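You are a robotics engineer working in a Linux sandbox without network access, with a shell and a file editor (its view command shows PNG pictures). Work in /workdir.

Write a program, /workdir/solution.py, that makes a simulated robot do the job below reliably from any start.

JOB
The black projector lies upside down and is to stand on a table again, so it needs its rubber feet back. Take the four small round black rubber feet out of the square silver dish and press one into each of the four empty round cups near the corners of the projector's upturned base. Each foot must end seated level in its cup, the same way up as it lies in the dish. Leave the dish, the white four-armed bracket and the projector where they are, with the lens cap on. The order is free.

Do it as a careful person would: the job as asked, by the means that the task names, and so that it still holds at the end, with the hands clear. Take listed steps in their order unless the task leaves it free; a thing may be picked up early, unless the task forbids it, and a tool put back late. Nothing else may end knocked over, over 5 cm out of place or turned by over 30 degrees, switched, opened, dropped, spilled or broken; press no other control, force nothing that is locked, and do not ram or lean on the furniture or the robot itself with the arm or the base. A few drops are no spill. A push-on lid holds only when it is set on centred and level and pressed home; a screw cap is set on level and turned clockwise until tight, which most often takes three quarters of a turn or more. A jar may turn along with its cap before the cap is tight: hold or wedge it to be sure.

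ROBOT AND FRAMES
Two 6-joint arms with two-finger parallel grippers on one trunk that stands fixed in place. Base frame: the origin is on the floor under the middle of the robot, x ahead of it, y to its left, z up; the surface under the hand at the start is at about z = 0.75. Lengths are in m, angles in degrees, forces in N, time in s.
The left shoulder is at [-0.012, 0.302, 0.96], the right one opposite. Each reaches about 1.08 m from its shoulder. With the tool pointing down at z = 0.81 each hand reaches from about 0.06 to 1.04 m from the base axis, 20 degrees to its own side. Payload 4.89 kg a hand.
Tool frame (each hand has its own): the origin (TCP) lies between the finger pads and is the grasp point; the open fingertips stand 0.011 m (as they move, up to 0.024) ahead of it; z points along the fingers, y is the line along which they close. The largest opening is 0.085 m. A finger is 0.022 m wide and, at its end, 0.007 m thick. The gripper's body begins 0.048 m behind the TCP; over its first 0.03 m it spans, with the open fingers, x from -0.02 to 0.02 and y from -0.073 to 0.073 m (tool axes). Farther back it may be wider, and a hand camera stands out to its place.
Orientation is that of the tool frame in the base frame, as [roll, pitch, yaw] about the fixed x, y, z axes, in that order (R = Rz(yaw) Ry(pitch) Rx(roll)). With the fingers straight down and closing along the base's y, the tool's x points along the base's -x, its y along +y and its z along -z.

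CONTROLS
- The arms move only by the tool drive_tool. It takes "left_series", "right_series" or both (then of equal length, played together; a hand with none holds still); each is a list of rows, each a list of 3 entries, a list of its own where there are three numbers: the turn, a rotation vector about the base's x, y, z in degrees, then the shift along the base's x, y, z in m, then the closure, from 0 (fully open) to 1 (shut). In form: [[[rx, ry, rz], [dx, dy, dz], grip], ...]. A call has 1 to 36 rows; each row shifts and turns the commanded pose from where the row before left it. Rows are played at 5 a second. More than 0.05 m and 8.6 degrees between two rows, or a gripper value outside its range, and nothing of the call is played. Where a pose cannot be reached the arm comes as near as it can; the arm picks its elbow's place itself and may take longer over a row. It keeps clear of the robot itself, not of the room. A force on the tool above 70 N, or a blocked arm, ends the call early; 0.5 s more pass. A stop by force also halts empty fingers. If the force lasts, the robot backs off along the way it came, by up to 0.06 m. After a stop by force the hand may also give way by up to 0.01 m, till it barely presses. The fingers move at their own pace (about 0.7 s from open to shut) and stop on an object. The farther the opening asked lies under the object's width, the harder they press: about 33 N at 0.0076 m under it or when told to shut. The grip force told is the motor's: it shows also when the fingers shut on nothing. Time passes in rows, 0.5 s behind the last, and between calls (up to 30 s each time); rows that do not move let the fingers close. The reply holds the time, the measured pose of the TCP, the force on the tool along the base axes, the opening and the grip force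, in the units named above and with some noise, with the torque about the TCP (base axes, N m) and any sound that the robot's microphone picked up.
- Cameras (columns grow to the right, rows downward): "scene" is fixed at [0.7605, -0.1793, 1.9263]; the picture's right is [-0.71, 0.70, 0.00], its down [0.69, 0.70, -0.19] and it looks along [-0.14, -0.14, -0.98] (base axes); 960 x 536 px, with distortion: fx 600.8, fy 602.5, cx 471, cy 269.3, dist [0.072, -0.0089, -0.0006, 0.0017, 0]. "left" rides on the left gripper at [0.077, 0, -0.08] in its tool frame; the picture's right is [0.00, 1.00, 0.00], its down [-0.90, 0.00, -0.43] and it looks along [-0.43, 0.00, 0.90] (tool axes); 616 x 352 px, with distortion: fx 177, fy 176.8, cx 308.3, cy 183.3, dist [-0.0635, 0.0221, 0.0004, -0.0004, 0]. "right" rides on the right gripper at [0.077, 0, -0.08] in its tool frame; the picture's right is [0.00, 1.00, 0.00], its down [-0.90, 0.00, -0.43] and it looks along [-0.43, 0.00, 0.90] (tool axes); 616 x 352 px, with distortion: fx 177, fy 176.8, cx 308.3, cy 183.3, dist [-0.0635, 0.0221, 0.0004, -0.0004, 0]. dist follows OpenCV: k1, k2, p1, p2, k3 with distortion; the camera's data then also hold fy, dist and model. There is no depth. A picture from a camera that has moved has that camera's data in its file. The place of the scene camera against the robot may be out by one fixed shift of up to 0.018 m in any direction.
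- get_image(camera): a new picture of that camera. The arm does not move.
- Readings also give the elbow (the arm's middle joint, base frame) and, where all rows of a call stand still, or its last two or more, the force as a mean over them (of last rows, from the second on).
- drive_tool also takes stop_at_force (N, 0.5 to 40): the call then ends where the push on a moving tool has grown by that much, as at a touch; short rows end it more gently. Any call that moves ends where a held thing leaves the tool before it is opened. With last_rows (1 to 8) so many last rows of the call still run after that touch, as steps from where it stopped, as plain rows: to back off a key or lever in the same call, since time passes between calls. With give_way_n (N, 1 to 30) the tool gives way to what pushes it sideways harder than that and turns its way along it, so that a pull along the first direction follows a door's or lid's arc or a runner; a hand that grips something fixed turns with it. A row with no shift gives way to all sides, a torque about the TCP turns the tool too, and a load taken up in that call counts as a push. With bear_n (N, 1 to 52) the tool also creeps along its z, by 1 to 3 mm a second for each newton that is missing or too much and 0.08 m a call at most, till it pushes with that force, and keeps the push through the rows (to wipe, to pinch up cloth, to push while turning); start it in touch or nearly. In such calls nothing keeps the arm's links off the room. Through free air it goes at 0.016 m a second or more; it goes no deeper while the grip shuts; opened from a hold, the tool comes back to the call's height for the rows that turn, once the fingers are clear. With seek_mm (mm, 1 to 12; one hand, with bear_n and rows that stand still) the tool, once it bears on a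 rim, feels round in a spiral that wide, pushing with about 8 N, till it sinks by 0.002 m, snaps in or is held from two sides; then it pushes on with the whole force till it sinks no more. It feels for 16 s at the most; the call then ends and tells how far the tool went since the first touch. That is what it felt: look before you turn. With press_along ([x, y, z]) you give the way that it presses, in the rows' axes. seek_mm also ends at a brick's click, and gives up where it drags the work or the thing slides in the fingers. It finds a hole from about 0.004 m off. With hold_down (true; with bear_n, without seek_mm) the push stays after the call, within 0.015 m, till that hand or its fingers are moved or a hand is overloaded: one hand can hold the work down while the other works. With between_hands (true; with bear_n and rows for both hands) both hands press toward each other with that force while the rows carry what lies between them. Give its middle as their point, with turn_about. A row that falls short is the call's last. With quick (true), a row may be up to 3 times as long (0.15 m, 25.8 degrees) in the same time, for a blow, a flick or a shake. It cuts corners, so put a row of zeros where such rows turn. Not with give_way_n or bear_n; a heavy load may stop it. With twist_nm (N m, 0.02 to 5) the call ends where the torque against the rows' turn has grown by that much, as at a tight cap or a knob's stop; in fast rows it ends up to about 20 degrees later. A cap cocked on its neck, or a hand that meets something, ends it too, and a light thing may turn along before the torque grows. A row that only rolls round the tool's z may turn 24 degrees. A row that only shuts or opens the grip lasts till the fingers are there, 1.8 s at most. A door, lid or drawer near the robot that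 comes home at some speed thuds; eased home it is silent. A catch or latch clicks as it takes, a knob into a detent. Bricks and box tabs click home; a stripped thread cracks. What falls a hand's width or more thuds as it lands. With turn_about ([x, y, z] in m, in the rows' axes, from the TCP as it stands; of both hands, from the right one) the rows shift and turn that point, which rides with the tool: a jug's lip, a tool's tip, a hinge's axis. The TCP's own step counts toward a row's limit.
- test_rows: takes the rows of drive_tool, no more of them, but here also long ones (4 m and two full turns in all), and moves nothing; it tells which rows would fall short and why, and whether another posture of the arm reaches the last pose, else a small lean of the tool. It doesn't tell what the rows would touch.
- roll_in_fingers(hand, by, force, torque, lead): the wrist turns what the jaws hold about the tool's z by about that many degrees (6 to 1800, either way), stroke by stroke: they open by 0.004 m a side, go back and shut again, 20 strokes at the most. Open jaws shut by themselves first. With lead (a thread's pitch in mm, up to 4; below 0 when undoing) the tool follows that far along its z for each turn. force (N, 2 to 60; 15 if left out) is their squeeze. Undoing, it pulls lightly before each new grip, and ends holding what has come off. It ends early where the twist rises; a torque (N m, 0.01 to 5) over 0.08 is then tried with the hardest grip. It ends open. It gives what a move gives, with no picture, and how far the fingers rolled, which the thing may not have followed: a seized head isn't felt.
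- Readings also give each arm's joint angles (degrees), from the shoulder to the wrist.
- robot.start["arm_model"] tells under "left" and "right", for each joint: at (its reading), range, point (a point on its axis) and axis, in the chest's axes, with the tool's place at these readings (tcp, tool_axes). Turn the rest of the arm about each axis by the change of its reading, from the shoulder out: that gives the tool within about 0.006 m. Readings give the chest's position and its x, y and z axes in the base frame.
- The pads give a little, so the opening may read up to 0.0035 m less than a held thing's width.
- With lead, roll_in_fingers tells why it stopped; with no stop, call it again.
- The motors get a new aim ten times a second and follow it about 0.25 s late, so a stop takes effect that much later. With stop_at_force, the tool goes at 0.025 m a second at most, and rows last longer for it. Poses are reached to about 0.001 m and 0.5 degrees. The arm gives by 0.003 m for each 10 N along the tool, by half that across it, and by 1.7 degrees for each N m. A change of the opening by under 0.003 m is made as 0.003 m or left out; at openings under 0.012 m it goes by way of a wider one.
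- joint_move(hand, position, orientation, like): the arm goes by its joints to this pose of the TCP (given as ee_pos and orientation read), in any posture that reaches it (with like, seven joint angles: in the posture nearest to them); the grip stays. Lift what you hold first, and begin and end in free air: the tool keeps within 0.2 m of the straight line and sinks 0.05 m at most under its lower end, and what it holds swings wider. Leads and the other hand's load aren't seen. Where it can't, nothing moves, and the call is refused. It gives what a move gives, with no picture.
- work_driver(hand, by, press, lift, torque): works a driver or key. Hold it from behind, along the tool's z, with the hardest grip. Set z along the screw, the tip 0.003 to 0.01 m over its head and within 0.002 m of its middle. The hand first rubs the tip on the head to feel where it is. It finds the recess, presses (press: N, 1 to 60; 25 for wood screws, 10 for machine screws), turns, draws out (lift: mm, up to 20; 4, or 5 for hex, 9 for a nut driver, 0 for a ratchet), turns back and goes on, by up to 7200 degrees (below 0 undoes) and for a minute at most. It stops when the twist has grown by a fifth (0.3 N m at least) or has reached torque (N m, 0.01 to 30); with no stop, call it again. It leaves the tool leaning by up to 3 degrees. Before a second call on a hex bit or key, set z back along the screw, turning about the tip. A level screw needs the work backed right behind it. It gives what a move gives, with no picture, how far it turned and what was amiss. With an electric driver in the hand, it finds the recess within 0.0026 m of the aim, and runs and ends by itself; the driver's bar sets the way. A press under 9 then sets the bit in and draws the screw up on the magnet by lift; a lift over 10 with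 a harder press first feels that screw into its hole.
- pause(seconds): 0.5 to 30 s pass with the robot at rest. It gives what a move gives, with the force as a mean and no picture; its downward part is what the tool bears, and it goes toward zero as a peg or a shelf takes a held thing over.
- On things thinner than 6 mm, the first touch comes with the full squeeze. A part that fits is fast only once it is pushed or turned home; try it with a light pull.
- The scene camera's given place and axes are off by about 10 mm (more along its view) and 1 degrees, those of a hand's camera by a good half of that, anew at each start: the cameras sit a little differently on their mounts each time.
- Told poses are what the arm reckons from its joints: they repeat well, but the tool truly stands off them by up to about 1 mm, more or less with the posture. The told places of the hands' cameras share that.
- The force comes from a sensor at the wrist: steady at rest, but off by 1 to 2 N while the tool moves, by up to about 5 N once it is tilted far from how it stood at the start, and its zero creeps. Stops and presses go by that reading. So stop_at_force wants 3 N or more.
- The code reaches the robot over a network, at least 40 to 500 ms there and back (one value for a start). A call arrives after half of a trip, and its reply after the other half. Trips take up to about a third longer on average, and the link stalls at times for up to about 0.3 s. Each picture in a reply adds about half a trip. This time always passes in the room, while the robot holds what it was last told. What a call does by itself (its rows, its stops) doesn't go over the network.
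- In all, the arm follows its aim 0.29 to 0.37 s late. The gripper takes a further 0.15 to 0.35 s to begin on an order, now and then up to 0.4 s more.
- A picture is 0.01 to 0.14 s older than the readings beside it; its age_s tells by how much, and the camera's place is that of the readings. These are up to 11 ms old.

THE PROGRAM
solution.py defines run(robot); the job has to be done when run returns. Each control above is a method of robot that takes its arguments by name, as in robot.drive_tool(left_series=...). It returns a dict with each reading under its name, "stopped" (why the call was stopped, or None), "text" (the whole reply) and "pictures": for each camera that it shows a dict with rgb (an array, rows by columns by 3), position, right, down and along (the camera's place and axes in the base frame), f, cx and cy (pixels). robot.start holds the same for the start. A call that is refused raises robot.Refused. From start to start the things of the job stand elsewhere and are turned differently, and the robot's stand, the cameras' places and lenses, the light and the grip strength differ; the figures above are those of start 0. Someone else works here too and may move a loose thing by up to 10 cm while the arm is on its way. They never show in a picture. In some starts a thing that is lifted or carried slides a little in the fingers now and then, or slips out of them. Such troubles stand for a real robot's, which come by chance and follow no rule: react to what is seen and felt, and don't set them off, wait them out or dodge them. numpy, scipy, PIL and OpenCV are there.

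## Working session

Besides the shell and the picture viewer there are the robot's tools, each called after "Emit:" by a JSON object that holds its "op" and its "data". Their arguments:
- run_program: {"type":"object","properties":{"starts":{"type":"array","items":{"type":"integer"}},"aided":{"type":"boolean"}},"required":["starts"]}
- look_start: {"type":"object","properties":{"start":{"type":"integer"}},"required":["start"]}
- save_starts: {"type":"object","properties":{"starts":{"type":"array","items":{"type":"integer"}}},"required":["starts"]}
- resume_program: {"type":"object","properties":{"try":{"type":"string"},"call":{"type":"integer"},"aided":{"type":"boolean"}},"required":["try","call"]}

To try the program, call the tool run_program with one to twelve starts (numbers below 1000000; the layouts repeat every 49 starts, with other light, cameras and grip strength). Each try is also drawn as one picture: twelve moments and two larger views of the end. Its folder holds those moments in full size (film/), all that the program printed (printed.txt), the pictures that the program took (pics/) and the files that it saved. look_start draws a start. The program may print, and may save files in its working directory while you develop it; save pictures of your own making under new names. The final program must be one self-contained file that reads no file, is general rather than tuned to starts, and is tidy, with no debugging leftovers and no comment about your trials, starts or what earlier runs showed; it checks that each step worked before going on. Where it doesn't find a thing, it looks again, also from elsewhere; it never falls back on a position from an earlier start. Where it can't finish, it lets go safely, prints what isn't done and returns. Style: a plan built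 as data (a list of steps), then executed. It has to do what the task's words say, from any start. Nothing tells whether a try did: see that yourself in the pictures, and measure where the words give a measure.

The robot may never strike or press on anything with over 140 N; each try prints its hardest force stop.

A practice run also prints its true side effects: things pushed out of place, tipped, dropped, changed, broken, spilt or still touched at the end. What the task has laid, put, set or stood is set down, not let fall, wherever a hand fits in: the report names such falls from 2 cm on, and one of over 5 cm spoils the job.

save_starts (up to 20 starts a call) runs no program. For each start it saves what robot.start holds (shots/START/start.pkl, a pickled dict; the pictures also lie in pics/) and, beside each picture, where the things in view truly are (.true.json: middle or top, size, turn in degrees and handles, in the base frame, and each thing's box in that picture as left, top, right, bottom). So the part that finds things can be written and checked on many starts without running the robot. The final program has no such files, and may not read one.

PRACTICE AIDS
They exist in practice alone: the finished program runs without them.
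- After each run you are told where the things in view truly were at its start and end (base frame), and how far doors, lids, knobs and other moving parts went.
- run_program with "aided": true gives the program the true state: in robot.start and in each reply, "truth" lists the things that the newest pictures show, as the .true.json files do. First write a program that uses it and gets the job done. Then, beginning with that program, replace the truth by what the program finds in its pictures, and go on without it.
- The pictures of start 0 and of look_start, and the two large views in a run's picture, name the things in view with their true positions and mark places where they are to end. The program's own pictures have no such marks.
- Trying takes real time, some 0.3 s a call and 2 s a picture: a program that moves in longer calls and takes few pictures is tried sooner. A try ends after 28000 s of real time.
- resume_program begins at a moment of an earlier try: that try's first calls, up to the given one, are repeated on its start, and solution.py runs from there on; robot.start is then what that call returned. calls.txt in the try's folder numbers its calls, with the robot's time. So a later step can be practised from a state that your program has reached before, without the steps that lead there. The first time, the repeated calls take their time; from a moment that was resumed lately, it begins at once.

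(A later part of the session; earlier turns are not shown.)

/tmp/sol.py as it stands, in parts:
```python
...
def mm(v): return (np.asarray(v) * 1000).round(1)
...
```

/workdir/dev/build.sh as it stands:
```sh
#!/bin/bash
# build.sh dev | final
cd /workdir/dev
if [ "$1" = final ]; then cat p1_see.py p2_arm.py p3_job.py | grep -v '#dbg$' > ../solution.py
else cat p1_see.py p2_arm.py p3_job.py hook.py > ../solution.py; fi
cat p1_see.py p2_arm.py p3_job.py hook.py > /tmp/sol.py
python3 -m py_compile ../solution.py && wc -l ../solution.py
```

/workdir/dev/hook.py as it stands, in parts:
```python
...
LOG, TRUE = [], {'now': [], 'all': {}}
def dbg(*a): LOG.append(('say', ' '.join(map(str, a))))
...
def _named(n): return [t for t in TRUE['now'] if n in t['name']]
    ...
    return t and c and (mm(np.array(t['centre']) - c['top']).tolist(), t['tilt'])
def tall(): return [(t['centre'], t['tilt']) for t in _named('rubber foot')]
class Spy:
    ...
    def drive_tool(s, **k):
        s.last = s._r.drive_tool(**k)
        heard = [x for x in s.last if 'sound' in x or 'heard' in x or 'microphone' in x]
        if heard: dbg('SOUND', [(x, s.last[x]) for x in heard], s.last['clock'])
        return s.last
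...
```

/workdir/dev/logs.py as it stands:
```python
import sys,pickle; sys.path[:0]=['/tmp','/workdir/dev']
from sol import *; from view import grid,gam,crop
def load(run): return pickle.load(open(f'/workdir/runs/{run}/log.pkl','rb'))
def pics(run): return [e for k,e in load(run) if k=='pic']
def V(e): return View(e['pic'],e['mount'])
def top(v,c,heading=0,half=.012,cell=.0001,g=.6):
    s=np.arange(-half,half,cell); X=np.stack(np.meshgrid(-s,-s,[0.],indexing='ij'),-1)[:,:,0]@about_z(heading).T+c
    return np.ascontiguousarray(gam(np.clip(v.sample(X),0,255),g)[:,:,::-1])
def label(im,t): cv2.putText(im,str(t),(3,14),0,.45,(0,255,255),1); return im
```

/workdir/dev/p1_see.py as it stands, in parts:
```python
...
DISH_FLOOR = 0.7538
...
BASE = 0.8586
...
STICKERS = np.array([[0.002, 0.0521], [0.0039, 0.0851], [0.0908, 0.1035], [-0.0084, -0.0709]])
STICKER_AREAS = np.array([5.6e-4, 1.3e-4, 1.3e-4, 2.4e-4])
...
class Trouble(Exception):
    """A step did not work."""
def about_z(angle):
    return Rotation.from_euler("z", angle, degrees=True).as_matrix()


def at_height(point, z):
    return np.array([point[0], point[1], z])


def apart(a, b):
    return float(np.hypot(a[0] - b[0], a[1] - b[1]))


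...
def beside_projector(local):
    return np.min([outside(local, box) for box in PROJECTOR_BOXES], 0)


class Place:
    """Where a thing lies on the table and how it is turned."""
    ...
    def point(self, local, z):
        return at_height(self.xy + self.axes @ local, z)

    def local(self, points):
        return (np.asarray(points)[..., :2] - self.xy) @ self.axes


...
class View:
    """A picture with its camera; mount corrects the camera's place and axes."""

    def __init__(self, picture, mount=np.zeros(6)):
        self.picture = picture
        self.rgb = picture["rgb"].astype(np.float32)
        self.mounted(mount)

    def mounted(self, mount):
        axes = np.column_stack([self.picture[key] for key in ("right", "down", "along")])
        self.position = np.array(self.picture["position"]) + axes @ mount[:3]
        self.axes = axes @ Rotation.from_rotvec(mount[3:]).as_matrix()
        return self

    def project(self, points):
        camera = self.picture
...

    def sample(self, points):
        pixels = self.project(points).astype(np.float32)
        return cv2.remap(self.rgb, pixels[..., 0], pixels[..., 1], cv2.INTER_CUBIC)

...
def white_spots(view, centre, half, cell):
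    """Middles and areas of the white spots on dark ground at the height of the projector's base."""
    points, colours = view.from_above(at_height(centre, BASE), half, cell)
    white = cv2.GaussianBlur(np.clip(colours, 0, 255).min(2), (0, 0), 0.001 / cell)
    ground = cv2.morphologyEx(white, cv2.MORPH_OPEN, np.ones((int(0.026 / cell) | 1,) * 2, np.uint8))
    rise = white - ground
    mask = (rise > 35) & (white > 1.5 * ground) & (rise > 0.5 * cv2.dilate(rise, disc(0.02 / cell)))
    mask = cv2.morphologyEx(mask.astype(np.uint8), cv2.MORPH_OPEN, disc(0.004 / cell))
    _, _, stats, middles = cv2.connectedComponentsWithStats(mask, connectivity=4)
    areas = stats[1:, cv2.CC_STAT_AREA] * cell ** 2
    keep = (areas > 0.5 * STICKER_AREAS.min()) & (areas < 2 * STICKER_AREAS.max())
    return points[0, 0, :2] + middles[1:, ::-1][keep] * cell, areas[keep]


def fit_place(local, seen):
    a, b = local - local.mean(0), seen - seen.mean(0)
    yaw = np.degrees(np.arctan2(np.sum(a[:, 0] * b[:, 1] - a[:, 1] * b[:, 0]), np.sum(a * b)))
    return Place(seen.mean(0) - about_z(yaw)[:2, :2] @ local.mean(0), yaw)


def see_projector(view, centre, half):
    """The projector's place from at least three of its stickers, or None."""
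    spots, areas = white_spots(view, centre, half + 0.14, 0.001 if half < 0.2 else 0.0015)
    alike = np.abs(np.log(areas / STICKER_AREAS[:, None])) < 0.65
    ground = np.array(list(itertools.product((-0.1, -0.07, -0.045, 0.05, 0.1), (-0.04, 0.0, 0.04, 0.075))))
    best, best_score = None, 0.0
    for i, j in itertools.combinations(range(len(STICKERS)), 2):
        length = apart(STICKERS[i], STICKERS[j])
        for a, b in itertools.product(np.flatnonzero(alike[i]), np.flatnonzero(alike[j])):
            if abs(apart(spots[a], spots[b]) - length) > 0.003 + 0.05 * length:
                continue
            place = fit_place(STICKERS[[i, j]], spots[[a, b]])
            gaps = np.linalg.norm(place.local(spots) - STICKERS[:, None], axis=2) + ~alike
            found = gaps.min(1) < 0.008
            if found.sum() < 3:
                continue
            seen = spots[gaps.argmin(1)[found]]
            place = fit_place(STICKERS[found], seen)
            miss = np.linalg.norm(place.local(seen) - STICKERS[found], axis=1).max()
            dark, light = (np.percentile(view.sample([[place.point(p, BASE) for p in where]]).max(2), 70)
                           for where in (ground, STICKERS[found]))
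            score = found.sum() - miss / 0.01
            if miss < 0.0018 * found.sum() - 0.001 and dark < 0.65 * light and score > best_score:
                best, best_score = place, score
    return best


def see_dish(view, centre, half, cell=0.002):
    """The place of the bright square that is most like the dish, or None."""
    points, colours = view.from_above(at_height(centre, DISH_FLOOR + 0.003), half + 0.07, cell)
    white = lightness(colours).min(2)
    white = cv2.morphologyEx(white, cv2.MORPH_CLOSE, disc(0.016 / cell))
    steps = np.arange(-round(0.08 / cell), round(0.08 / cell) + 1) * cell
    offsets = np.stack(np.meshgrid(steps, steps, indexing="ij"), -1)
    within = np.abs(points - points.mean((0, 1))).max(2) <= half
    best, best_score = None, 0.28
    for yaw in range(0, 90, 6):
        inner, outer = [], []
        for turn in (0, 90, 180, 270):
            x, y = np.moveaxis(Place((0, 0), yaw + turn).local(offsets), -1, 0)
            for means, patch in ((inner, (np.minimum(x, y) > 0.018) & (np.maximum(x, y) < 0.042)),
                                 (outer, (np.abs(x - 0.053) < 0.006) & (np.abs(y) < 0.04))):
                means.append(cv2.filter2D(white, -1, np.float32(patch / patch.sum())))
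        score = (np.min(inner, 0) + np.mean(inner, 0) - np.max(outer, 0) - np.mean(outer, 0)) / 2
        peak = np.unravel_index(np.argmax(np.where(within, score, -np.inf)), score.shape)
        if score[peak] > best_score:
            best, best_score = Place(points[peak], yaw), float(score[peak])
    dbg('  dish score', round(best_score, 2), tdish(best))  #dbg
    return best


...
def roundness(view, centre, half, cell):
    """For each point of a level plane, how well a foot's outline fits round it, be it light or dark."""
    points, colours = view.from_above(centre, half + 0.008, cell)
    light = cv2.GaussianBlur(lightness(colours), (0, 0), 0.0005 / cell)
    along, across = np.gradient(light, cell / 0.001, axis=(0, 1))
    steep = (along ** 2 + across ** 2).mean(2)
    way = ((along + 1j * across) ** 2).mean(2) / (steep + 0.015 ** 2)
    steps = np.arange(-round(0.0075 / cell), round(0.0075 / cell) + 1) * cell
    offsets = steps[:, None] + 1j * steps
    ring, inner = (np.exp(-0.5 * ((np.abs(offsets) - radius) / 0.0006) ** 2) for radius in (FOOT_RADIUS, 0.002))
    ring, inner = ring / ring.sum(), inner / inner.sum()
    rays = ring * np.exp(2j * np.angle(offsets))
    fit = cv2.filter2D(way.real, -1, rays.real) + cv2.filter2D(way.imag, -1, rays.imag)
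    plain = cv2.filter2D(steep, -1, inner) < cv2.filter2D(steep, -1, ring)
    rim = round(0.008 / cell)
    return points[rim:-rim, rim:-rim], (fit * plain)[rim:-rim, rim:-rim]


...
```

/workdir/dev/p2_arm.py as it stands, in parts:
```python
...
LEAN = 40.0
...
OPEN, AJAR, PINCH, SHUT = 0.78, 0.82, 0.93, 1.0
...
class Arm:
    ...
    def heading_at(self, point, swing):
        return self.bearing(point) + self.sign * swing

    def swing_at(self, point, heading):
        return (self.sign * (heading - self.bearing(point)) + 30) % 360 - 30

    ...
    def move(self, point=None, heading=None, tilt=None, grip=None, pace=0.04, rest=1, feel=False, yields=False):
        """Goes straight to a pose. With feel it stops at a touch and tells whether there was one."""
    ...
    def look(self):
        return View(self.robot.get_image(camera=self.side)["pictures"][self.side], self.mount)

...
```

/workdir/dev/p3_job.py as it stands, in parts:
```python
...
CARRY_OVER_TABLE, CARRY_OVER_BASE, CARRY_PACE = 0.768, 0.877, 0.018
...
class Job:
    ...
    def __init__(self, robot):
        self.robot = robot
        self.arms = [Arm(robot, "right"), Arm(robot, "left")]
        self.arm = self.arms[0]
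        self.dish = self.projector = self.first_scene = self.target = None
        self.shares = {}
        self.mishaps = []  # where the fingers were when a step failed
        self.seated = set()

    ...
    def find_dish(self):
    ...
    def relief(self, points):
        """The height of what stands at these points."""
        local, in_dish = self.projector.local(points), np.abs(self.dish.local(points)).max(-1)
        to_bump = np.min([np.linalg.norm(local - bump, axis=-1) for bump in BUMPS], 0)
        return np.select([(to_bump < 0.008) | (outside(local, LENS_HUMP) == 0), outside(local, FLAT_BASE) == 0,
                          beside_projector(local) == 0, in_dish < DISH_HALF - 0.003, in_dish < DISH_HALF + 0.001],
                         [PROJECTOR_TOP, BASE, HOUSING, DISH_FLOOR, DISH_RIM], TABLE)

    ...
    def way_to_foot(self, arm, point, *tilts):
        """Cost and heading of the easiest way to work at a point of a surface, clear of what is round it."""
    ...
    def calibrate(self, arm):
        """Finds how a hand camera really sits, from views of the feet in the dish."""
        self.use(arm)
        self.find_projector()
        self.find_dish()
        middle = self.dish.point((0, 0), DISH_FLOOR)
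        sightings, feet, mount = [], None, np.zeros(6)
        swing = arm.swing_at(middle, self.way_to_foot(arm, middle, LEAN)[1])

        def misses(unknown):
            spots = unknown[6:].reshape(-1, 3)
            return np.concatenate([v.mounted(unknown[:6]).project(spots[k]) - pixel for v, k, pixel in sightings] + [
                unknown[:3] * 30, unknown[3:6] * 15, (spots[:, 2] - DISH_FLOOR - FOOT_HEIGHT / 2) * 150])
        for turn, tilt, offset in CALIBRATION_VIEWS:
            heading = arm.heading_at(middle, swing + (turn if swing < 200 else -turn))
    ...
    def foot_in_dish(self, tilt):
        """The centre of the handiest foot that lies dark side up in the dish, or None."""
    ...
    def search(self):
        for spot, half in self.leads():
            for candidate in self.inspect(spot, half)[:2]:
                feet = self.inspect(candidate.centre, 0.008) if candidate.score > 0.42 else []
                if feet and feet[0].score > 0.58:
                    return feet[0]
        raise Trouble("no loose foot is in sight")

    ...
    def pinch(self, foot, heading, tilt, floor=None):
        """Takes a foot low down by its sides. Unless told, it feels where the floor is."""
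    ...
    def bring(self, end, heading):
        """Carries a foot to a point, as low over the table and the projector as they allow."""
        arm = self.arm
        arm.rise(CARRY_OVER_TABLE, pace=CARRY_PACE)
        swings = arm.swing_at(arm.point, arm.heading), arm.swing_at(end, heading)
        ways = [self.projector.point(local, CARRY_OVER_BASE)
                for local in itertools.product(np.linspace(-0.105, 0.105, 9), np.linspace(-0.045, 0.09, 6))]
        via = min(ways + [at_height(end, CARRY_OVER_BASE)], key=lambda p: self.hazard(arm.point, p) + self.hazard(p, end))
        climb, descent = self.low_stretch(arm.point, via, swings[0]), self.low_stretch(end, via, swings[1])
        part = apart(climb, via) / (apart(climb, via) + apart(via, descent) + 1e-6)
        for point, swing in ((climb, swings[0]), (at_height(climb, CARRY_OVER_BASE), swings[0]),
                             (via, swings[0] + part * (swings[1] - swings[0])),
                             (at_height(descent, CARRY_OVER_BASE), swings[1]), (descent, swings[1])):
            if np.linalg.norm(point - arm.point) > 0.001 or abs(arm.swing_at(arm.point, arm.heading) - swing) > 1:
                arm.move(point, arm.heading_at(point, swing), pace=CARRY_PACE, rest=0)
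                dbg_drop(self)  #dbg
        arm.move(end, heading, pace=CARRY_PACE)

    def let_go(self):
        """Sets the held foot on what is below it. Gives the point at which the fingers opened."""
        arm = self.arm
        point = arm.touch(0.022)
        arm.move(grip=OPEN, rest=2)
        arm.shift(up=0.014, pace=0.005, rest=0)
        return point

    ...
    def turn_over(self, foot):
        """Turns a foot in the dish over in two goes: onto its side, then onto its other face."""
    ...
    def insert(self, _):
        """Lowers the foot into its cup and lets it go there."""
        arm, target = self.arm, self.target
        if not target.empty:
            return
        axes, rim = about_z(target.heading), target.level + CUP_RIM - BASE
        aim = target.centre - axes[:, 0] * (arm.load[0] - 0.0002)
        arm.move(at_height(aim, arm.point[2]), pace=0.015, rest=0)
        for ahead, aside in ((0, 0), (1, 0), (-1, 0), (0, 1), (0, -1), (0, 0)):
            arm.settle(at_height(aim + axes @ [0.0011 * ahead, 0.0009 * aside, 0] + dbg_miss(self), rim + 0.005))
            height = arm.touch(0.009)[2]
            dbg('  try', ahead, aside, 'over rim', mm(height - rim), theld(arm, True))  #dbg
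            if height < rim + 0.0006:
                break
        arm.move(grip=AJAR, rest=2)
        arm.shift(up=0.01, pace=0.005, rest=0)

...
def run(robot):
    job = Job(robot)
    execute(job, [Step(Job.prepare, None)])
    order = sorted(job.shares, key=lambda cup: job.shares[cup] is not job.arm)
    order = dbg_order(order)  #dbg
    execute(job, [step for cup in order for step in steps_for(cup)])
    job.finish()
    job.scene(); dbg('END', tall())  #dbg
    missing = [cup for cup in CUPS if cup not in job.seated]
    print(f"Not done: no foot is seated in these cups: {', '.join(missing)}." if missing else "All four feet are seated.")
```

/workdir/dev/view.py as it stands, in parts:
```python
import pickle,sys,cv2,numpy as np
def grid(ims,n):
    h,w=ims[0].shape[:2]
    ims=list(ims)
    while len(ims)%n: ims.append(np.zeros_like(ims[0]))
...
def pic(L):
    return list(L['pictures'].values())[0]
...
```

```bash
cd /workdir; python3 - <<'E'
s=open('dev/p3_job.py').read()
s=s.replace(" + dbg_miss(self), rim",", rim")
s=s.replace("        arm.move(at_height(aim, arm.point[2]), pace=0.015, rest=0)\n","        aim = aim + dbg_miss(self)  #dbg\n        arm.move(at_height(aim, arm.point[2]), pace=0.015, rest=0)\n")
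s=s.replace("    order = dbg_order(order)  #dbg\n","")
s=s.replace("        self.find_dish()\n        for _ in range(4):","        self.find_dish()\n        dbg_fetch(self)  #dbg\n        for _ in range(4):")
s=s.replace("                dbg_drop(self)  #dbg\n","            dbg_drop(self, point, climb, via)  #dbg\n")
open('dev/p3_job.py','w').write(s)
h=open('dev/hook.py').read()
h=h.replace("def tall(): return [(t['centre'], t['tilt']) for t in _named('rubber foot')]",
'''def tall(arm=None):
    if arm and TRUE['all']: arm.look()
    return [(t['centre'], t['tilt']) for t in _named('rubber foot')]
EV = {'n': 0}
def _event():
    t = TRUE['all'].get('projector')
    if not t: return None
    EV.setdefault('plan', TESTS.get(min(KEYS, key=lambda k: apart(KEYS[k], t['centre']) + abs((KEYS[k][2] - t['yaw'] + 180) % 360 - 180) / 1000), {}))
    return EV['plan'].get(EV['n'])
def _done(): dbg('TEST', EV['plan'].pop(EV['n']))
def dbg_fetch(job):
    EV['n'] += 1
    if _event() in ('flip', 'flipdrop'):
        kind = _event(); _done()
        job.turn_over(job.foot_in_dish(LEAN))
        if kind == 'flipdrop':
            f = job.search(); job.pinch(f.centre, job.way_to_foot(job.arm, at_height(f.centre, DISH_FLOOR), LEAN)[1], LEAN)
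            p = job.projector.point((0.05, 0.0), CARRY_OVER_BASE)
            job.bring(p, job.way_to_foot(job.arm, at_height(p, BASE), LEAN)[1]); job.let_go(); raise Trouble('test')
def dbg_miss(job):
    if _event() and _event().startswith('miss'):
        d = about_z(job.arm.heading) @ {'missA': [0.0035, 0, 0], 'missB': [0, 0.0035, 0], 'missC': [-0.005, 0.003, 0]}[_event()]; _done(); return d
    return 0
def dbg_drop(job, point, climb, via):
    e, arm = _event(), job.arm
    top = point[2] > 0.87 and apart(point, climb) < 1e-6
    if e == 'edge' and top:
        for p in np.linspace(point, via, 60):
            if job.relief(p) > 0.8 and beside_projector(job.projector.local(p + 0.012 * (point - via) / np.linalg.norm(point - via))) == 0: break
        arm.move(p, arm.heading_at(p, arm.swing_at(arm.point, arm.heading)))
    elif not (e == 'low' and point is climb or e == 'high' and top or e == 'via' and point is via): return
    _done()
    job.robot.drive_tool(**{arm.side + '_series': [[[0, 0, 0], [0, 0, 0], g] for g in (OPEN, OPEN, OPEN, PINCH, PINCH)]})
    arm.move()''')
open('dev/hook.py','w').write(h)
import json
K={}
for n in range(40):
    T={t['name']:t for t in json.load(open(f'shots/{n}/pics/000_scene.true.json'))['things']}
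    K[n]=T['projector']['centre'][:2]+[T['projector']['yaw']]
open('dev/keys.py','w').write('KEYS = %r\n'%K)
E
cat > dev/tests.py <<'E'
TESTS = {6: {4: 'flip'}, 7: {1: 'low', 3: 'via'}, 9: {2: 'high'}, 10: {1: 'missA', 3: 'edge'}, 11: {4: 'flipdrop'}, 12: {1: 'missB', 2: 'high'}}
E
sed -i 's/p3_job.py hook.py/p3_job.py keys.py tests.py hook.py/' dev/build.sh; dev/build.sh dev
cat > /tmp/a.py <<'E'
import sys; sys.path.insert(0,'/workdir/dev')
from logs import *
import json
from view import shot
bad=0
for s in range(40):
    st=pickle.load(open(f'/workdir/shots/{s}/start.pkl','rb')); T={t['name']:t for t in json.load(open(f'/workdir/shots/{s}/pics/000_scene.true.json'))['things']}
    v=View(st['pictures']['scene']); p=see_projector(v,(.65,0),.47); d=see_dish(v,(.65,0),.47)
    if p is None or d is None or apart(p.xy,T['projector']['centre'])>.06 or apart(d.xy,T['screw dish']['centre'])>.06: print('bad',s,p,d)
for s in range(6):
    P=pics(f'015_start{s}'); T={t['name']:t for t in P[0]['truth']}; o=[]
    for e in P:
        if e['where'][1] in('overview','find_projector'):
            p=see_projector(V(e),T['projector']['centre'][:2],.16); o.append(e['where'][1][0]+(str(round(1000*apart(p.xy,T['projector']['centre']))) if p else '-'))
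    print(s,*o)
E
python3 /tmp/a.py
```

```text
1156 ../solution.py
0 o- f109 o12 f0 o1 f1 o1 f1 o- f2 f1 o- f2
1 o- f4 f0 o- f1 f1 o- f1 f1 o- f1 f1 o- f1
2 o4 o4 f2 o2 f2 o2 f2 o4 f2 o5
3 o13 f1 o2 f1 o2 f1 o1 f0 o1
4 o- f3 o- f1 f0 o- f0 f1 o- f1 f0 o- f1
5 o- f6 f2 o2 f2 o2 f2 o3 f2 o3
```

```bash
cd /workdir; head -5 runs/015_start0/dbg.txt | cut -c1-150; cat > /tmp/a.py <<'E'
import sys; sys.path.insert(0,'/workdir/dev')
from logs import *
P=pics('015_start0'); T={t['name']:t for t in P[0]['truth']}; e=P[2]; c=np.array(T['projector']['centre'])
p=see_projector(V(e),c[:2],.16); print(p.xy,p.yaw,c,T['projector']['yaw'],e['point'],e['heading'])
sp,ar=white_spots(V(e),c[:2],.3,.001); print(mm(Place(c,T['projector']['yaw']).local(sp)).round(),(ar*1e4).round(1)); print(mm(p.local(sp)).round())
cv2.imwrite('/tmp/o.png',np.hstack([e['pic']['rgb'][:,:,::-1],cv2.resize(top(V(e),at_height(c,BASE),0,.25,.001),(352,352))]))
E
python3 /tmp/a.py
```

```text
share r 0.21 cup 120/40 dish 180; r 0.22 cup 120/40 dish 180; r 0.18 cup 30/40 dish 180; r 0.18 cup 30/40 dish 180;
overview 0.64 ([12.0, 4.0], 6.0) None
projector ([-93.9, -55.4], -149.2)
  cal 0.73 ([-0.0, 4.0], 0.0) 4 0.834
  cal 0.72 ([2.0, 2.0], 0.0) 4 0.779
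[ 0.5421 -0.4146] 39.864856965712875 [ 0.636 -0.359  0.81 ] -171.0 [ 0.5533 -0.4566  0.9399] 32.18681531359992
[[ 281.  -61.]
 [ 252.   12.]
 [ 238.   61.]
 [ 181.  -32.]
 [ 125.  -77.]
 [ 130.   -4.]
 [ 166.  228.]
 [  71. -162.]
 [ 148.  256.]
 [ 129.  102.]
 [  74. -125.]
 [ 133.  274.]
 [  91.   61.]
 [  74.  -98.]
 [  71.  107.]
 [  36.  -79.]
 [  26. -100.]
 [  -0.   53.]
 [ -10.  -64.]
 [   2.   84.]
 [-103.  206.]
 [-115.  253.]
 [-291.  -21.]] [ 8.2  5.3  3.4  5.2  3.3  6.7  0.9 10.7  4.2  2.2  1.9  2.3  3.6  0.7  3.9  0.8  2.8  4.7  2.2  1.1  1.6  3.5  3.2]
[[-102.  179.]
 [-115.  101.]
 [-128.   52.]
 [ -31.  103.]
 [  40.  113.]
 [  -2.   52.]
 [-152. -128.]
 [ 130.  158.]
 [-150. -162.]
 [ -55.  -38.]
 [ 109.  128.]
 [-147. -185.]
 [  -2.  -24.]
 [  94.  105.]
 [  -8.  -73.]
 [ 117.   69.]
 [ 137.   82.]
 [  80.  -63.]
 [ 149.   33.]
 [  63.  -89.]
 [  90. -246.]
 [  77. -294.]
 [ 369. -149.]]
```

View /tmp/o.png

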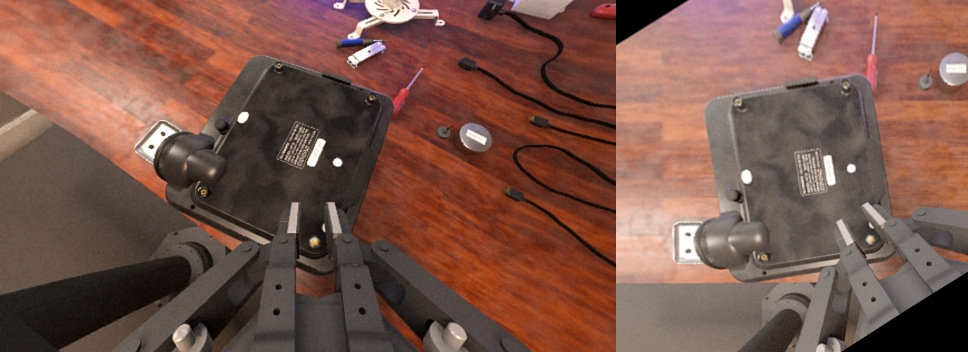

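```bash
cd /workdir; python3 - <<'E'
s=open('dev/p1_see.py').read()
s=s.replace('''    """A picture with its camera; mount corrects the camera's place and axes."""

    def __init__(self, picture, mount=np.zeros(6)):
        self.picture = picture
        self.rgb = picture["rgb"].astype(np.float32)
        self.mounted(mount)
''','''    """A picture with its camera. A hand camera has a mount, which corrects its place and axes."""

    def __init__(self, picture, mount=None):
        self.picture, self.on_hand = picture, mount is not None
        self.rgb = picture["rgb"].astype(np.float32)
        self.mounted(mount if self.on_hand else np.zeros(6))
''')
s=s.replace('''    def sample(self, points):''','''    def shows(self, points):
        """Which points are within the picture and not behind the hand."""
        pixels = self.project(points)
        x, y = np.moveaxis((pixels - [self.picture["cx"], self.picture["cy"]]) / self.picture["f"], -1, 0)
        behind_hand = self.on_hand & (y > 0.07 + 0.65 * np.maximum(np.abs(x) - 0.2, 0))
        return np.all((pixels > 0) & (pixels < self.rgb.shape[1::-1]), -1) & ~behind_hand

    def sample(self, points):''')
s=s.replace('''    keep = (areas > 0.5 * STICKER_AREAS.min()) & (areas < 2 * STICKER_AREAS.max())
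    return points[0, 0, :2] + middles[1:, ::-1][keep] * cell, areas[keep]''','''    spots = points[0, 0] + np.column_stack([middles[1:, ::-1] * cell, 0 * areas])
    keep = (areas > 0.5 * STICKER_AREAS.min()) & (areas < 2 * STICKER_AREAS.max()) & view.shows(spots)
    return spots[keep, :2], areas[keep]''')
a=s.index("def see_projector"); b=s.index("def see_dish")
s=s[:a]+'''def looks_like_base(view, place, stickers):
    """Whether the stickers have plain dark ground round them, and none that should show is missing."""
    ground = np.array([place.point(local, BASE) for local in itertools.product(
        (-0.1, -0.08, -0.06, -0.04, 0.04, 0.06, 0.08, 0.1), (-0.035, -0.01, 0.015, 0.04, 0.07))])
    ground = ground[view.shows(ground)]
    if len(ground) < 20:
        return False
    dark, light = (view.sample([points]).max(2) for points in (ground, [place.point(p, BASE) for p in STICKERS]))
    shown = view.shows([place.point(p, BASE) for p in STICKERS])
    return np.percentile(dark, 80) < 0.7 * np.median(light[0, stickers]) and light[0, shown].min() > 1.2 * np.median(dark)


def see_projector(view, centre, half):
    """The projector's place from at least three of its stickers, or None."""
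    spots, areas = white_spots(view, centre, half + 0.14, 0.001 if half < 0.2 else 0.0015)
    alike = np.abs(np.log(areas / STICKER_AREAS[:, None])) < 0.65
    best, best_score = None, 0.0
    for i, j in itertools.combinations(range(len(STICKERS)), 2):
        length = apart(STICKERS[i], STICKERS[j])
        for a, b in itertools.product(np.flatnonzero(alike[i]), np.flatnonzero(alike[j])):
            if abs(apart(spots[a], spots[b]) - length) > 0.003 + 0.08 * length:
                continue
            place = fit_place(STICKERS[[i, j]], spots[[a, b]])
            gaps = np.linalg.norm(place.local(spots) - STICKERS[:, None], axis=2) + ~alike
            found = gaps.min(1) < 0.009
            if found.sum() < 3:
                continue
            seen = spots[gaps.argmin(1)[found]]
            place = fit_place(STICKERS[found], seen)
            miss = np.linalg.norm(place.local(seen) - STICKERS[found], axis=1).max()
            score = found.sum() - miss / 0.01
            if miss < 0.002 * found.sum() and score > best_score and looks_like_base(view, place, found):
                best, best_score = place, score
    return best


'''+s[b:]
s=s.replace("""    return points[rim:-rim, rim:-rim], (fit * plain)[rim:-rim, rim:-rim]""","""    return points[rim:-rim, rim:-rim], (fit * plain * view.shows(points))[rim:-rim, rim:-rim]""")
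open('dev/p1_see.py','w').write(s)
E
sed -i 's/^def V(e): .*/def V(e): return View(e["pic"],None if e["cam"]=="scene" else e["mount"])/' dev/logs.py
dev/build.sh dev; cat > dev/t_proj.py <<'E'
import sys; sys.path.insert(0,'/workdir/dev')
from logs import *
import json,glob,os
def err(p,T): return '-' if p is None else str(round(1000*apart(p.xy,T['centre'])))+('!' if abs((p.yaw-T['yaw']+180)%360-180)>5 else '')
o=[];h=[]
for s in range(40):
    st=pickle.load(open(f'/workdir/shots/{s}/start.pkl','rb')); T={t['name']:t for t in json.load(open(f'/workdir/shots/{s}/pics/000_scene.true.json'))['things']}['projector']
    o.append(err(see_projector(View(st['pictures']['scene']),(.65,0),.47),T))
    h.append('/'.join(err(see_projector(View(st['pictures'][c],np.zeros(6)),(.65,0),.47),T) for c in('left','right')))
print(*o); print(*h)
for d in sorted(glob.glob('/workdir/runs/01[15]*')):
    P=pics(os.path.basename(d)); T={t['name']:t for t in P[0]['truth']}['projector']
    print(d[-8:],*[e['where'][1][0]+err(see_projector(V(e),T['centre'][:2],.16),T) for e in P if e['where'][1] in('overview','find_projector')],'|',*[x for x in [err(see_projector(V(e),T['centre'][:2],.16),T) for e in P if e['where'][1] not in('overview','find_projector')] if '!' in x])
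E
python3 dev/t_proj.py
```

```text
1173 ../solution.py
20 13 20 25 21 48 16 50 9 22 4 20 28 24 27 25 11 32 9 20 12 8 26 12 20 18 25 15 23 22 17 10 23 3 10 32 24 33 24 13
15/- 5/3 -/- -/- 6/14 -/- -/- 4/7 -/- 13/9 -/- -/- -/14 -/- -/19 -/- 8/- -/13 -/- -/- -/2 -/- -/9 -/- -/- -/- -/7 -/- 5/17 -/- 13/21 -/14 13/- -/- -/- -/- 3/12 -/- -/- -/18
_start16 o4 o- f0 o- f1 o2 o2 f2 o2 f1 |
_start24 o4 o21 f- f6 o1 f1 o3 f1 o3 f1 o3 f1 |
1_start8 o6 o1 f1 o1 f0 o1 f0 o1 f0 | 18!
5_start0 o- f3 o10 f0 o1 f1 o1 f1 o- f2 f1 o- f2 |
5_start1 o- f4 f0 o- f1 f1 o- f1 f1 o- f1 f1 o- f1 |
5_start2 o4 o4 f2 o2 f2 o2 f2 o4 f2 o5 |
5_start3 o13 f1 o2 f1 o2 f1 o1 f1 o1 |
5_start4 o- f3 o- f1 f1 o- f1 f1 o- f1 f1 o- f1 |
5_start5 o13 f6 f2 o2 f3 o2 f3 o3 f3 o3 |
```

Emit:
{"op": "run_program", "data": {"starts": [6,7,9,10,11,12], "aided": true}}

```text
start 6: the program ran to its end; ended at 718 s after 482 calls; force stops 0; side effects: none; picture: runs/017_start6/film.png
truly, at the start (base frame, m): lens side rear foot cup top [1.033, -0.138, 0.865], turned -78.0 degrees; lens side front foot cup top [0.878, -0.171, 0.865], turned -78.0 degrees; vent side rear foot cup top [0.985, 0.086, 0.865], turned -78.0 degrees; vent side front foot cup top [0.83, 0.053, 0.865], turned -78.0 degrees; screw dish middle [0.58, -0.1, 0.756], turned -90.0 degrees; projector middle [0.915, -0.046, 0.81], turned -78.0 degrees; lens cap middle [0.78, -0.158, 0.822], turned -78.0 degrees; ceiling bracket middle [1.206, -0.34, 0.775], turned -90.0 degrees
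truly, at the end (base frame, m): rubber foot middle [1.033, -0.138, 0.868], turned 154.0 degrees; lens side rear foot cup top [1.033, -0.138, 0.865], turned -78.0 degrees; rubber foot middle [0.878, -0.171, 0.868], turned 168.0 degrees; lens side front foot cup top [0.878, -0.171, 0.865], turned -78.0 degrees; rubber foot middle [0.984, 0.086, 0.868], turned -53.0 degrees; vent side rear foot cup top [0.985, 0.086, 0.865], turned -78.0 degrees; rubber foot middle [0.83, 0.052, 0.868], turned -54.0 degrees; vent side front foot cup top [0.83, 0.053, 0.865], turned -78.0 degrees; screw dish middle [0.582, -0.101, 0.756], turned -91.0 degrees; projector middle [0.915, -0.046, 0.81], turned -78.0 degrees; lens cap middle [0.78, -0.158, 0.822], turned -78.0 degrees; ceiling bracket middle [1.206, -0.34, 0.775], turned -90.0 degrees
truly, parts that move: focus ring turns from 0 (shut) to 120 (open) degrees: 20 at the start, 20 to 20 on the way, 20 at the end; console power button slides from 0 (shut) to 2 (open) mm: -0 at the start, -0 to -0 on the way, -0 at the end; inner pliers handle turns from 0 (shut) to 172 (open) degrees: -0 at the start, -0 to -0 on the way, -0 at the end; second bracket arm slides from -48 (shut) to 22 (open) mm: 0 at the start, 0 to 0 on the way, 0 at the end; first bracket arm slides from -46 (shut) to 24 (open) mm: -0 at the start, -0 to -0 on the way, -0 at the end; outer pliers handle turns from 0 (shut) to 172 (open) degrees: -0 at the start, -0 to -0 on the way, -0 at the end
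press (lens side rear): the foot did not sit right in its cup.
fetch (vent side front): left arm: stopped in row 13 (left hand): the arm was blocked (forearm on something outside); the commanded pose is now the measured one.
All four feet are seated.

start 7: the program ran to its end; ended at 1296 s after 906 calls; force stops 0; side effects: none; picture: runs/017_start7/film.png
truly, at the start (base frame, m): lens side rear foot cup top [0.652, 0.443, 0.865], turned 28.0 degrees; lens side front foot cup top [0.727, 0.303, 0.865], turned 28.0 degrees; vent side rear foot cup top [0.45, 0.335, 0.865], turned 28.0 degrees; vent side front foot cup top [0.525, 0.195, 0.865], turned 28.0 degrees; screw dish middle [0.53, -0.05, 0.756], turned -90.0 degrees; projector middle [0.596, 0.305, 0.81], turned 28.0 degrees; lens cap middle [0.742, 0.206, 0.822], turned 28.0 degrees; ceiling bracket middle [1.156, -0.29, 0.775], turned -90.0 degrees; tilt foot middle [0.656, 0.227, 0.857], turned 28.0 degrees; focus ring middle [0.737, 0.215, 0.822], turned to 20.0 degrees (shut 0.0, open 120.0); dust filter middle [0.457, 0.263, 0.817], turned 28.0 degrees
truly, at the end (base frame, m): rubber foot middle [0.571, 0.327, 0.862], turned -77.0 degrees; lens side rear foot cup top [0.652, 0.443, 0.865], turned 28.0 degrees; rubber foot middle [0.727, 0.303, 0.868], turned 9.0 degrees; lens side front foot cup top [0.727, 0.303, 0.865], turned 28.0 degrees; rubber foot middle [0.548, 0.287, 0.862], turned -77.0 degrees; vent side rear foot cup top [0.45, 0.335, 0.865], turned 28.0 degrees; vent side front foot cup top [0.525, 0.195, 0.865], turned 28.0 degrees; screw dish middle [0.529, -0.049, 0.756], turned -89.0 degrees; projector middle [0.596, 0.305, 0.81], turned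 28.0 degrees; lens cap middle [0.742, 0.206, 0.822], turned 28.0 degrees; ceiling bracket middle [1.156, -0.29, 0.775], turned -90.0 degrees
truly, parts that move: focus ring turns from 0 (shut) to 120 (open) degrees: 20 at the start, 20 to 20 on the way, 20 at the end; console power button slides from 0 (shut) to 2 (open) mm: -0 at the start, -0 to -0 on the way, -0 at the end
carry (lens side rear): left arm: the foot slipped out of the fingers.
carry (vent side rear): left arm: the foot slipped out of the fingers.
carry (vent side front): the cup is not where it was.
carry (lens side rear): left arm: the foot slipped out of the fingers.
fetch (vent side rear): the fingers missed the foot.
fetch (vent side front): the fingers missed the foot.
fetch (lens side rear): the fingers missed the foot.
fetch (vent side rear): the fingers missed the foot.
fetch (vent side front): the fingers missed the foot.
fetch (lens side rear): the fingers missed the foot.
fetch (vent side rear): the fingers missed the foot.
fetch (vent side front): the fingers missed the foot.
fetch (lens side rear): the fingers missed the foot.
fetch (vent side rear): the fingers missed the foot.
fetch (vent side front): the fingers missed the foot.
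fetch (lens side rear): the fingers missed the foot.
fetch (vent side rear): the fingers missed the foot.
fetch (vent side front): the fingers missed the foot.
Not done: no foot is seated in these cups: lens side rear, vent side rear, vent side front.

start 9: the program crashed; ended at 670 s after 462 calls; force stops 0; side effects: foot was dropped, not set down; picture: runs/017_start9/film.png
truly, at the start (base frame, m): lens side rear foot cup top [0.648, 0.415, 0.865], turned 55.0 degrees; lens side front foot cup top [0.779, 0.325, 0.865], turned 55.0 degrees; vent side rear foot cup top [0.518, 0.227, 0.865], turned 55.0 degrees; vent side front foot cup top [0.648, 0.137, 0.865], turned 55.0 degrees; screw dish middle [0.58, -0.05, 0.756], turned -90.0 degrees; projector middle [0.662, 0.266, 0.81], turned 55.0 degrees; lens cap middle [0.836, 0.245, 0.822], turned 55.0 degrees; ceiling bracket middle [1.206, -0.29, 0.775], turned -90.0 degrees; tilt foot middle [0.75, 0.225, 0.857], turned 55.0 degrees; focus ring middle [0.828, 0.25, 0.822], turned to 20.0 degrees (shut 0.0, open 120.0); dust filter middle [0.557, 0.167, 0.817], turned 55.0 degrees
truly, at the end (base frame, m): lens side rear foot cup top [0.648, 0.415, 0.865], turned 55.0 degrees; rubber foot middle [0.614, -0.025, 0.756], turned -129.0 degrees; lens side front foot cup top [0.779, 0.325, 0.865], turned 55.0 degrees; rubber foot middle [0.517, 0.227, 0.868], turned 72.0 degrees; vent side rear foot cup top [0.518, 0.227, 0.865], turned 55.0 degrees; rubber foot middle [0.598, -0.032, 0.756], turned -90.0 degrees; vent side front foot cup top [0.648, 0.137, 0.865], turned 55.0 degrees; screw dish middle [0.58, -0.05, 0.756], turned -90.0 degrees; projector middle [0.662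, 0.266, 0.81], turned 55.0 degrees; lens cap middle [0.836, 0.245, 0.822], turned 55.0 degrees; ceiling bracket middle [1.206, -0.29, 0.775], turned -90.0 degrees; dust filter middle [0.557, 0.167, 0.817], turned 55.0 degrees; tilt foot middle [0.75, 0.224, 0.857], turned 55.0 degrees; focus ring middle [0.828, 0.25, 0.822], turned to 20.0 degrees (shut 0.0, open 120.0)
truly, parts that move: focus ring turns from 0 (shut) to 120 (open) degrees: 20 at the start, 20 to 20 on the way, 20 at the end; console power button slides from 0 (shut) to 2 (open) mm: -0 at the start, -0 to -0 on the way, -0 at the end
carry (lens side front): left arm: the foot slipped out of the fingers.
fetch (vent side front): left arm: it fell short of its aim.
fetch (lens side front): left arm: it fell short of its aim.
fetch (vent side front): left arm: it fell short of its aim.
fetch (lens side front): left arm: it fell short of its aim.
fetch (vent side front): left arm: it fell short of its aim.
fetch (lens side front): left arm: it fell short of its aim.
fetch (vent side front): left arm: it fell short of its aim.
fetch (lens side front): left arm: it fell short of its aim.
fetch (vent side front): left arm: it fell short of its aim.
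fetch (lens side front): left arm: it fell short of its aim.
fetch (vent side front): left arm: it fell short of its aim.
While taking the hands away: left arm: it fell short of its aim.
Traceback (most recent call last):
  File "solution.py", line 1171, in run
    try: _run(Spy(robot))
         ~~~~^^^^^^^^^^^^
  File "solution.py", line 1081, in run
    job.scene(); dbg('END', tall())  #dbg
    ~~~~~~~~~^^
  File "solution.py", line 558, in scene
    arm.park()
    ~~~~~~~~^^
  File "solution.py", line 514, in park
    self.rise(1.0)
    ~~~~~~~~~^^^^^
  File "solution.py", line 468, in rise
    self.move(at_height(self.point, height), rest=rest, **options)
    ~~~~~~~~~^^^^^^^^^^^^^^^^^^^^^^^^^^^^^^^^^^^^^^^^^^^^^^^^^^^^^
  File "solution.py", line 437, in move
    if self.play(rows[first:first + 36], feel, yields):
       ~~~~~~~~~^^^^^^^^^^^^^^^^^^^^^^^^^^^^^^^^^^^^^^
  File "solution.py", line 460, in play
    raise Trouble(f"{self.side} arm: {fault}")
<run_path>.Trouble: left arm: it fell short of its aim

start 10: the program ran to its end; ended at 509 s after 411 calls; force stops 0; side effects: none; picture: runs/017_start10/film.png
truly, at the start (base frame, m): lens side rear foot cup top [0.946, -0.015, 0.865], turned -73.0 degrees; lens side front foot cup top [0.794, -0.06, 0.865], turned -73.0 degrees; vent side rear foot cup top [0.881, 0.205, 0.865], turned -73.0 degrees; vent side front foot cup top [0.729, 0.159, 0.865], turned -73.0 degrees; screw dish middle [0.53, -0.05, 0.756], turned -90.0 degrees; projector middle [0.821, 0.068, 0.81], turned -73.0 degrees; lens cap middle [0.696, -0.055, 0.822], turned -73.0 degrees; ceiling bracket middle [1.156, -0.29, 0.775], turned -90.0 degrees; focus ring middle [0.705, -0.052, 0.822], turned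 to 20.0 degrees (shut 0.0, open 120.0); tilt foot middle [0.734, 0.025, 0.857], turned -73.0 degrees; dust filter middle [0.809, 0.212, 0.817], turned -73.0 degrees
truly, at the end (base frame, m): rubber foot middle [0.947, -0.016, 0.869], turned -60.0 degrees; lens side rear foot cup top [0.946, -0.015, 0.865], turned -73.0 degrees; rubber foot middle [0.795, -0.06, 0.868], turned -14.0 degrees; lens side front foot cup top [0.794, -0.06, 0.865], turned -73.0 degrees; rubber foot middle [0.881, 0.204, 0.868], turned -50.0 degrees; vent side rear foot cup top [0.881, 0.204, 0.865], turned -73.0 degrees; vent side front foot cup top [0.729, 0.159, 0.865], turned -73.0 degrees; screw dish middle [0.529, -0.048, 0.756], turned -90.0 degrees; projector middle [0.822, 0.067, 0.81], turned -73.0 degrees; lens cap middle [0.696, -0.055, 0.822], turned -73.0 degrees; ceiling bracket middle [1.156, -0.29, 0.775], turned -90.0 degrees
truly, parts that move: focus ring turns from 0 (shut) to 120 (open) degrees: 20 at the start, 20 to 20 on the way, 20 at the end; console power button slides from 0 (shut) to 2 (open) mm: -0 at the start, -0 to -0 on the way, -0 at the end; second bracket arm slides from -48 (shut) to 22 (open) mm: 0 at the start, 0 to 0 on the way, 0 at the end; inner pliers handle turns from 0 (shut) to 172 (open) degrees: -0 at the start, -0 to -0 on the way, -0 at the end; first bracket arm slides from -46 (shut) to 24 (open) mm: -0 at the start, -0 to -0 on the way, -0 at the end; outer pliers handle turns from 0 (shut) to 172 (open) degrees: -0 at the start, -0 to -0 on the way, -0 at the end; second arm pivot turns from -60 (shut) to 40 (open) degrees: -0 at the start, -0 to -0 on the way, -0 at the end
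carry (vent side rear): left arm: the foot slipped out of the fingers.
All four feet are seated.

start 11: the program ran to its end; ended at 635 s after 512 calls; force stops 0; side effects: none; picture: runs/017_start11/film.png
truly, at the start (base frame, m): lens side rear foot cup top [0.988, 0.079, 0.865], turned -67.0 degrees; lens side front foot cup top [0.843, 0.016, 0.865], turned -67.0 degrees; vent side rear foot cup top [0.897, 0.289, 0.865], turned -67.0 degrees; vent side front foot cup top [0.752, 0.226, 0.865], turned -67.0 degrees; screw dish middle [0.58, 0.0, 0.756], turned -90.0 degrees; projector middle [0.855, 0.146, 0.81], turned -67.0 degrees; lens cap middle [0.744, 0.009, 0.822], turned -67.0 degrees; ceiling bracket middle [1.206, -0.24, 0.775], turned -90.0 degrees; tilt foot middle [0.773, 0.093, 0.857], turned -67.0 degrees; dust filter middle [0.825, 0.288, 0.817], turned -67.0 degrees; focus ring middle [0.753, 0.013, 0.822], turned to 20.0 degrees (shut 0.0, open 120.0)
truly, at the end (base frame, m): rubber foot middle [0.987, 0.079, 0.868], turned -47.0 degrees; lens side rear foot cup top [0.988, 0.079, 0.865], turned -67.0 degrees; rubber foot middle [0.842, 0.017, 0.868], turned -56.0 degrees; lens side front foot cup top [0.843, 0.016, 0.865], turned -67.0 degrees; rubber foot middle [0.897, 0.289, 0.868], turned -37.0 degrees; vent side rear foot cup top [0.897, 0.289, 0.865], turned -67.0 degrees; rubber foot middle [0.751, 0.225, 0.868], turned -94.0 degrees; vent side front foot cup top [0.752, 0.226, 0.865], turned -67.0 degrees; screw dish middle [0.581, 0.001, 0.756], turned -90.0 degrees; projector middle [0.855, 0.146, 0.81], turned -67.0 degrees; lens cap middle [0.744, 0.009, 0.822], turned -67.0 degrees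; ceiling bracket middle [1.206, -0.24, 0.775], turned -90.0 degrees
truly, parts that move: focus ring turns from 0 (shut) to 120 (open) degrees: 20 at the start, 20 to 20 on the way, 20 at the end; console power button slides from 0 (shut) to 2 (open) mm: -0 at the start, -0 to -0 on the way, -0 at the end; second bracket arm slides from -48 (shut) to 22 (open) mm: 0 at the start, 0 to 0 on the way, 0 at the end; inner pliers handle turns from 0 (shut) to 172 (open) degrees: -0 at the start, -0 to -0 on the way, -0 at the end; first bracket arm slides from -46 (shut) to 24 (open) mm: -0 at the start, -0 to -0 on the way, -0 at the end; second arm pivot turns from -60 (shut) to 40 (open) degrees: -0 at the start, -0 to -0 on the way, -0 at the end; outer pliers handle turns from 0 (shut) to 172 (open) degrees: -0 at the start, -0 to -0 on the way, -0 at the end
fetch (vent side front): test.
fetch (vent side front): left arm: the foot slipped out of the fingers.
All four feet are seated.

start 12: the program crashed; ended at 1095 s after 693 calls; force stops 0; side effects: none; picture: runs/017_start12/film.png
truly, at the start (base frame, m): lens side rear foot cup top [0.888, 0.246, 0.865], turned -23.0 degrees; lens side front foot cup top [0.827, 0.1, 0.865], turned -23.0 degrees; vent side rear foot cup top [0.676, 0.334, 0.865], turned -23.0 degrees; vent side front foot cup top [0.616, 0.187, 0.865], turned -23.0 degrees; screw dish middle [0.63, -0.05, 0.756], turned -90.0 degrees; projector middle [0.745, 0.201, 0.81], turned -23.0 degrees; lens cap middle [0.761, 0.026, 0.822], turned -23.0 degrees; ceiling bracket middle [1.256, -0.29, 0.775], turned -90.0 degrees; tilt foot middle [0.723, 0.107, 0.857], turned -23.0 degrees; focus ring middle [0.765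, 0.035, 0.822], turned to 20.0 degrees (shut 0.0, open 120.0); dust filter middle [0.625, 0.283, 0.817], turned -23.0 degrees
truly, at the end (base frame, m): lens side rear foot cup top [0.888, 0.246, 0.865], turned -23.0 degrees; rubber foot middle [0.676, 0.333, 0.868], turned -161.0 degrees; vent side rear foot cup top [0.676, 0.334, 0.865], turned -23.0 degrees; rubber foot middle [0.615, 0.187, 0.868], turned 171.0 degrees; vent side front foot cup top [0.616, 0.187, 0.865], turned -23.0 degrees; screw dish middle [0.626, -0.05, 0.756], turned -86.0 degrees; projector middle [0.745, 0.201, 0.81], turned -23.0 degrees; lens cap middle [0.761, 0.026, 0.822], turned -23.0 degrees; ceiling bracket middle [1.256, -0.29, 0.775], turned -90.0 degrees; tilt foot middle [0.723, 0.106, 0.857], turned -23.0 degrees; dust filter middle [0.625, 0.283, 0.817], turned -23.0 degrees
truly, parts that move: focus ring turns from 0 (shut) to 120 (open) degrees: 20 at the start, 20 to 20 on the way, 20 at the end; console power button slides from 0 (shut) to 2 (open) mm: -0 at the start, -0 to -0 on the way, -0 at the end
press (lens side rear): the fingers missed the foot.
carry (lens side front): left arm: the foot slipped out of the fingers.
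press (lens side rear): the fingers missed the foot.
fetch (lens side front): the fingers missed the foot.
While getting clear: left arm: it fell short of its aim.
While getting clear: left arm: it fell short of its aim.
While getting clear: left arm: it fell short of its aim.
fetch (lens side front): left arm: it fell short of its aim.
fetch (lens side front): left arm: it fell short of its aim.
fetch (lens side front): left arm: it fell short of its aim.
fetch (lens side front): left arm: it fell short of its aim.
While taking the hands away: left arm: it fell short of its aim.
Traceback (most recent call last):
  File "solution.py", line 1171, in run
    try: _run(Spy(robot))
         ~~~~^^^^^^^^^^^^
  File "solution.py", line 1081, in run
    job.scene(); dbg('END', tall())  #dbg
    ~~~~~~~~~^^
  File "solution.py", line 558, in scene
    arm.park()
    ~~~~~~~~^^
  File "solution.py", line 514, in park
    self.rise(1.0)
    ~~~~~~~~~^^^^^
  File "solution.py", line 468, in rise
    self.move(at_height(self.point, height), rest=rest, **options)
    ~~~~~~~~~^^^^^^^^^^^^^^^^^^^^^^^^^^^^^^^^^^^^^^^^^^^^^^^^^^^^^
  File "solution.py", line 437, in move
    if self.play(rows[first:first + 36], feel, yields):
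       ~~~~~~~~~^^^^^^^^^^^^^^^^^^^^^^^^^^^^^^^^^^^^^^
  File "solution.py", line 460, in play
    raise Trouble(f"{self.side} arm: {fault}")
<run_path>.Trouble: left arm: it fell short of its aim
```

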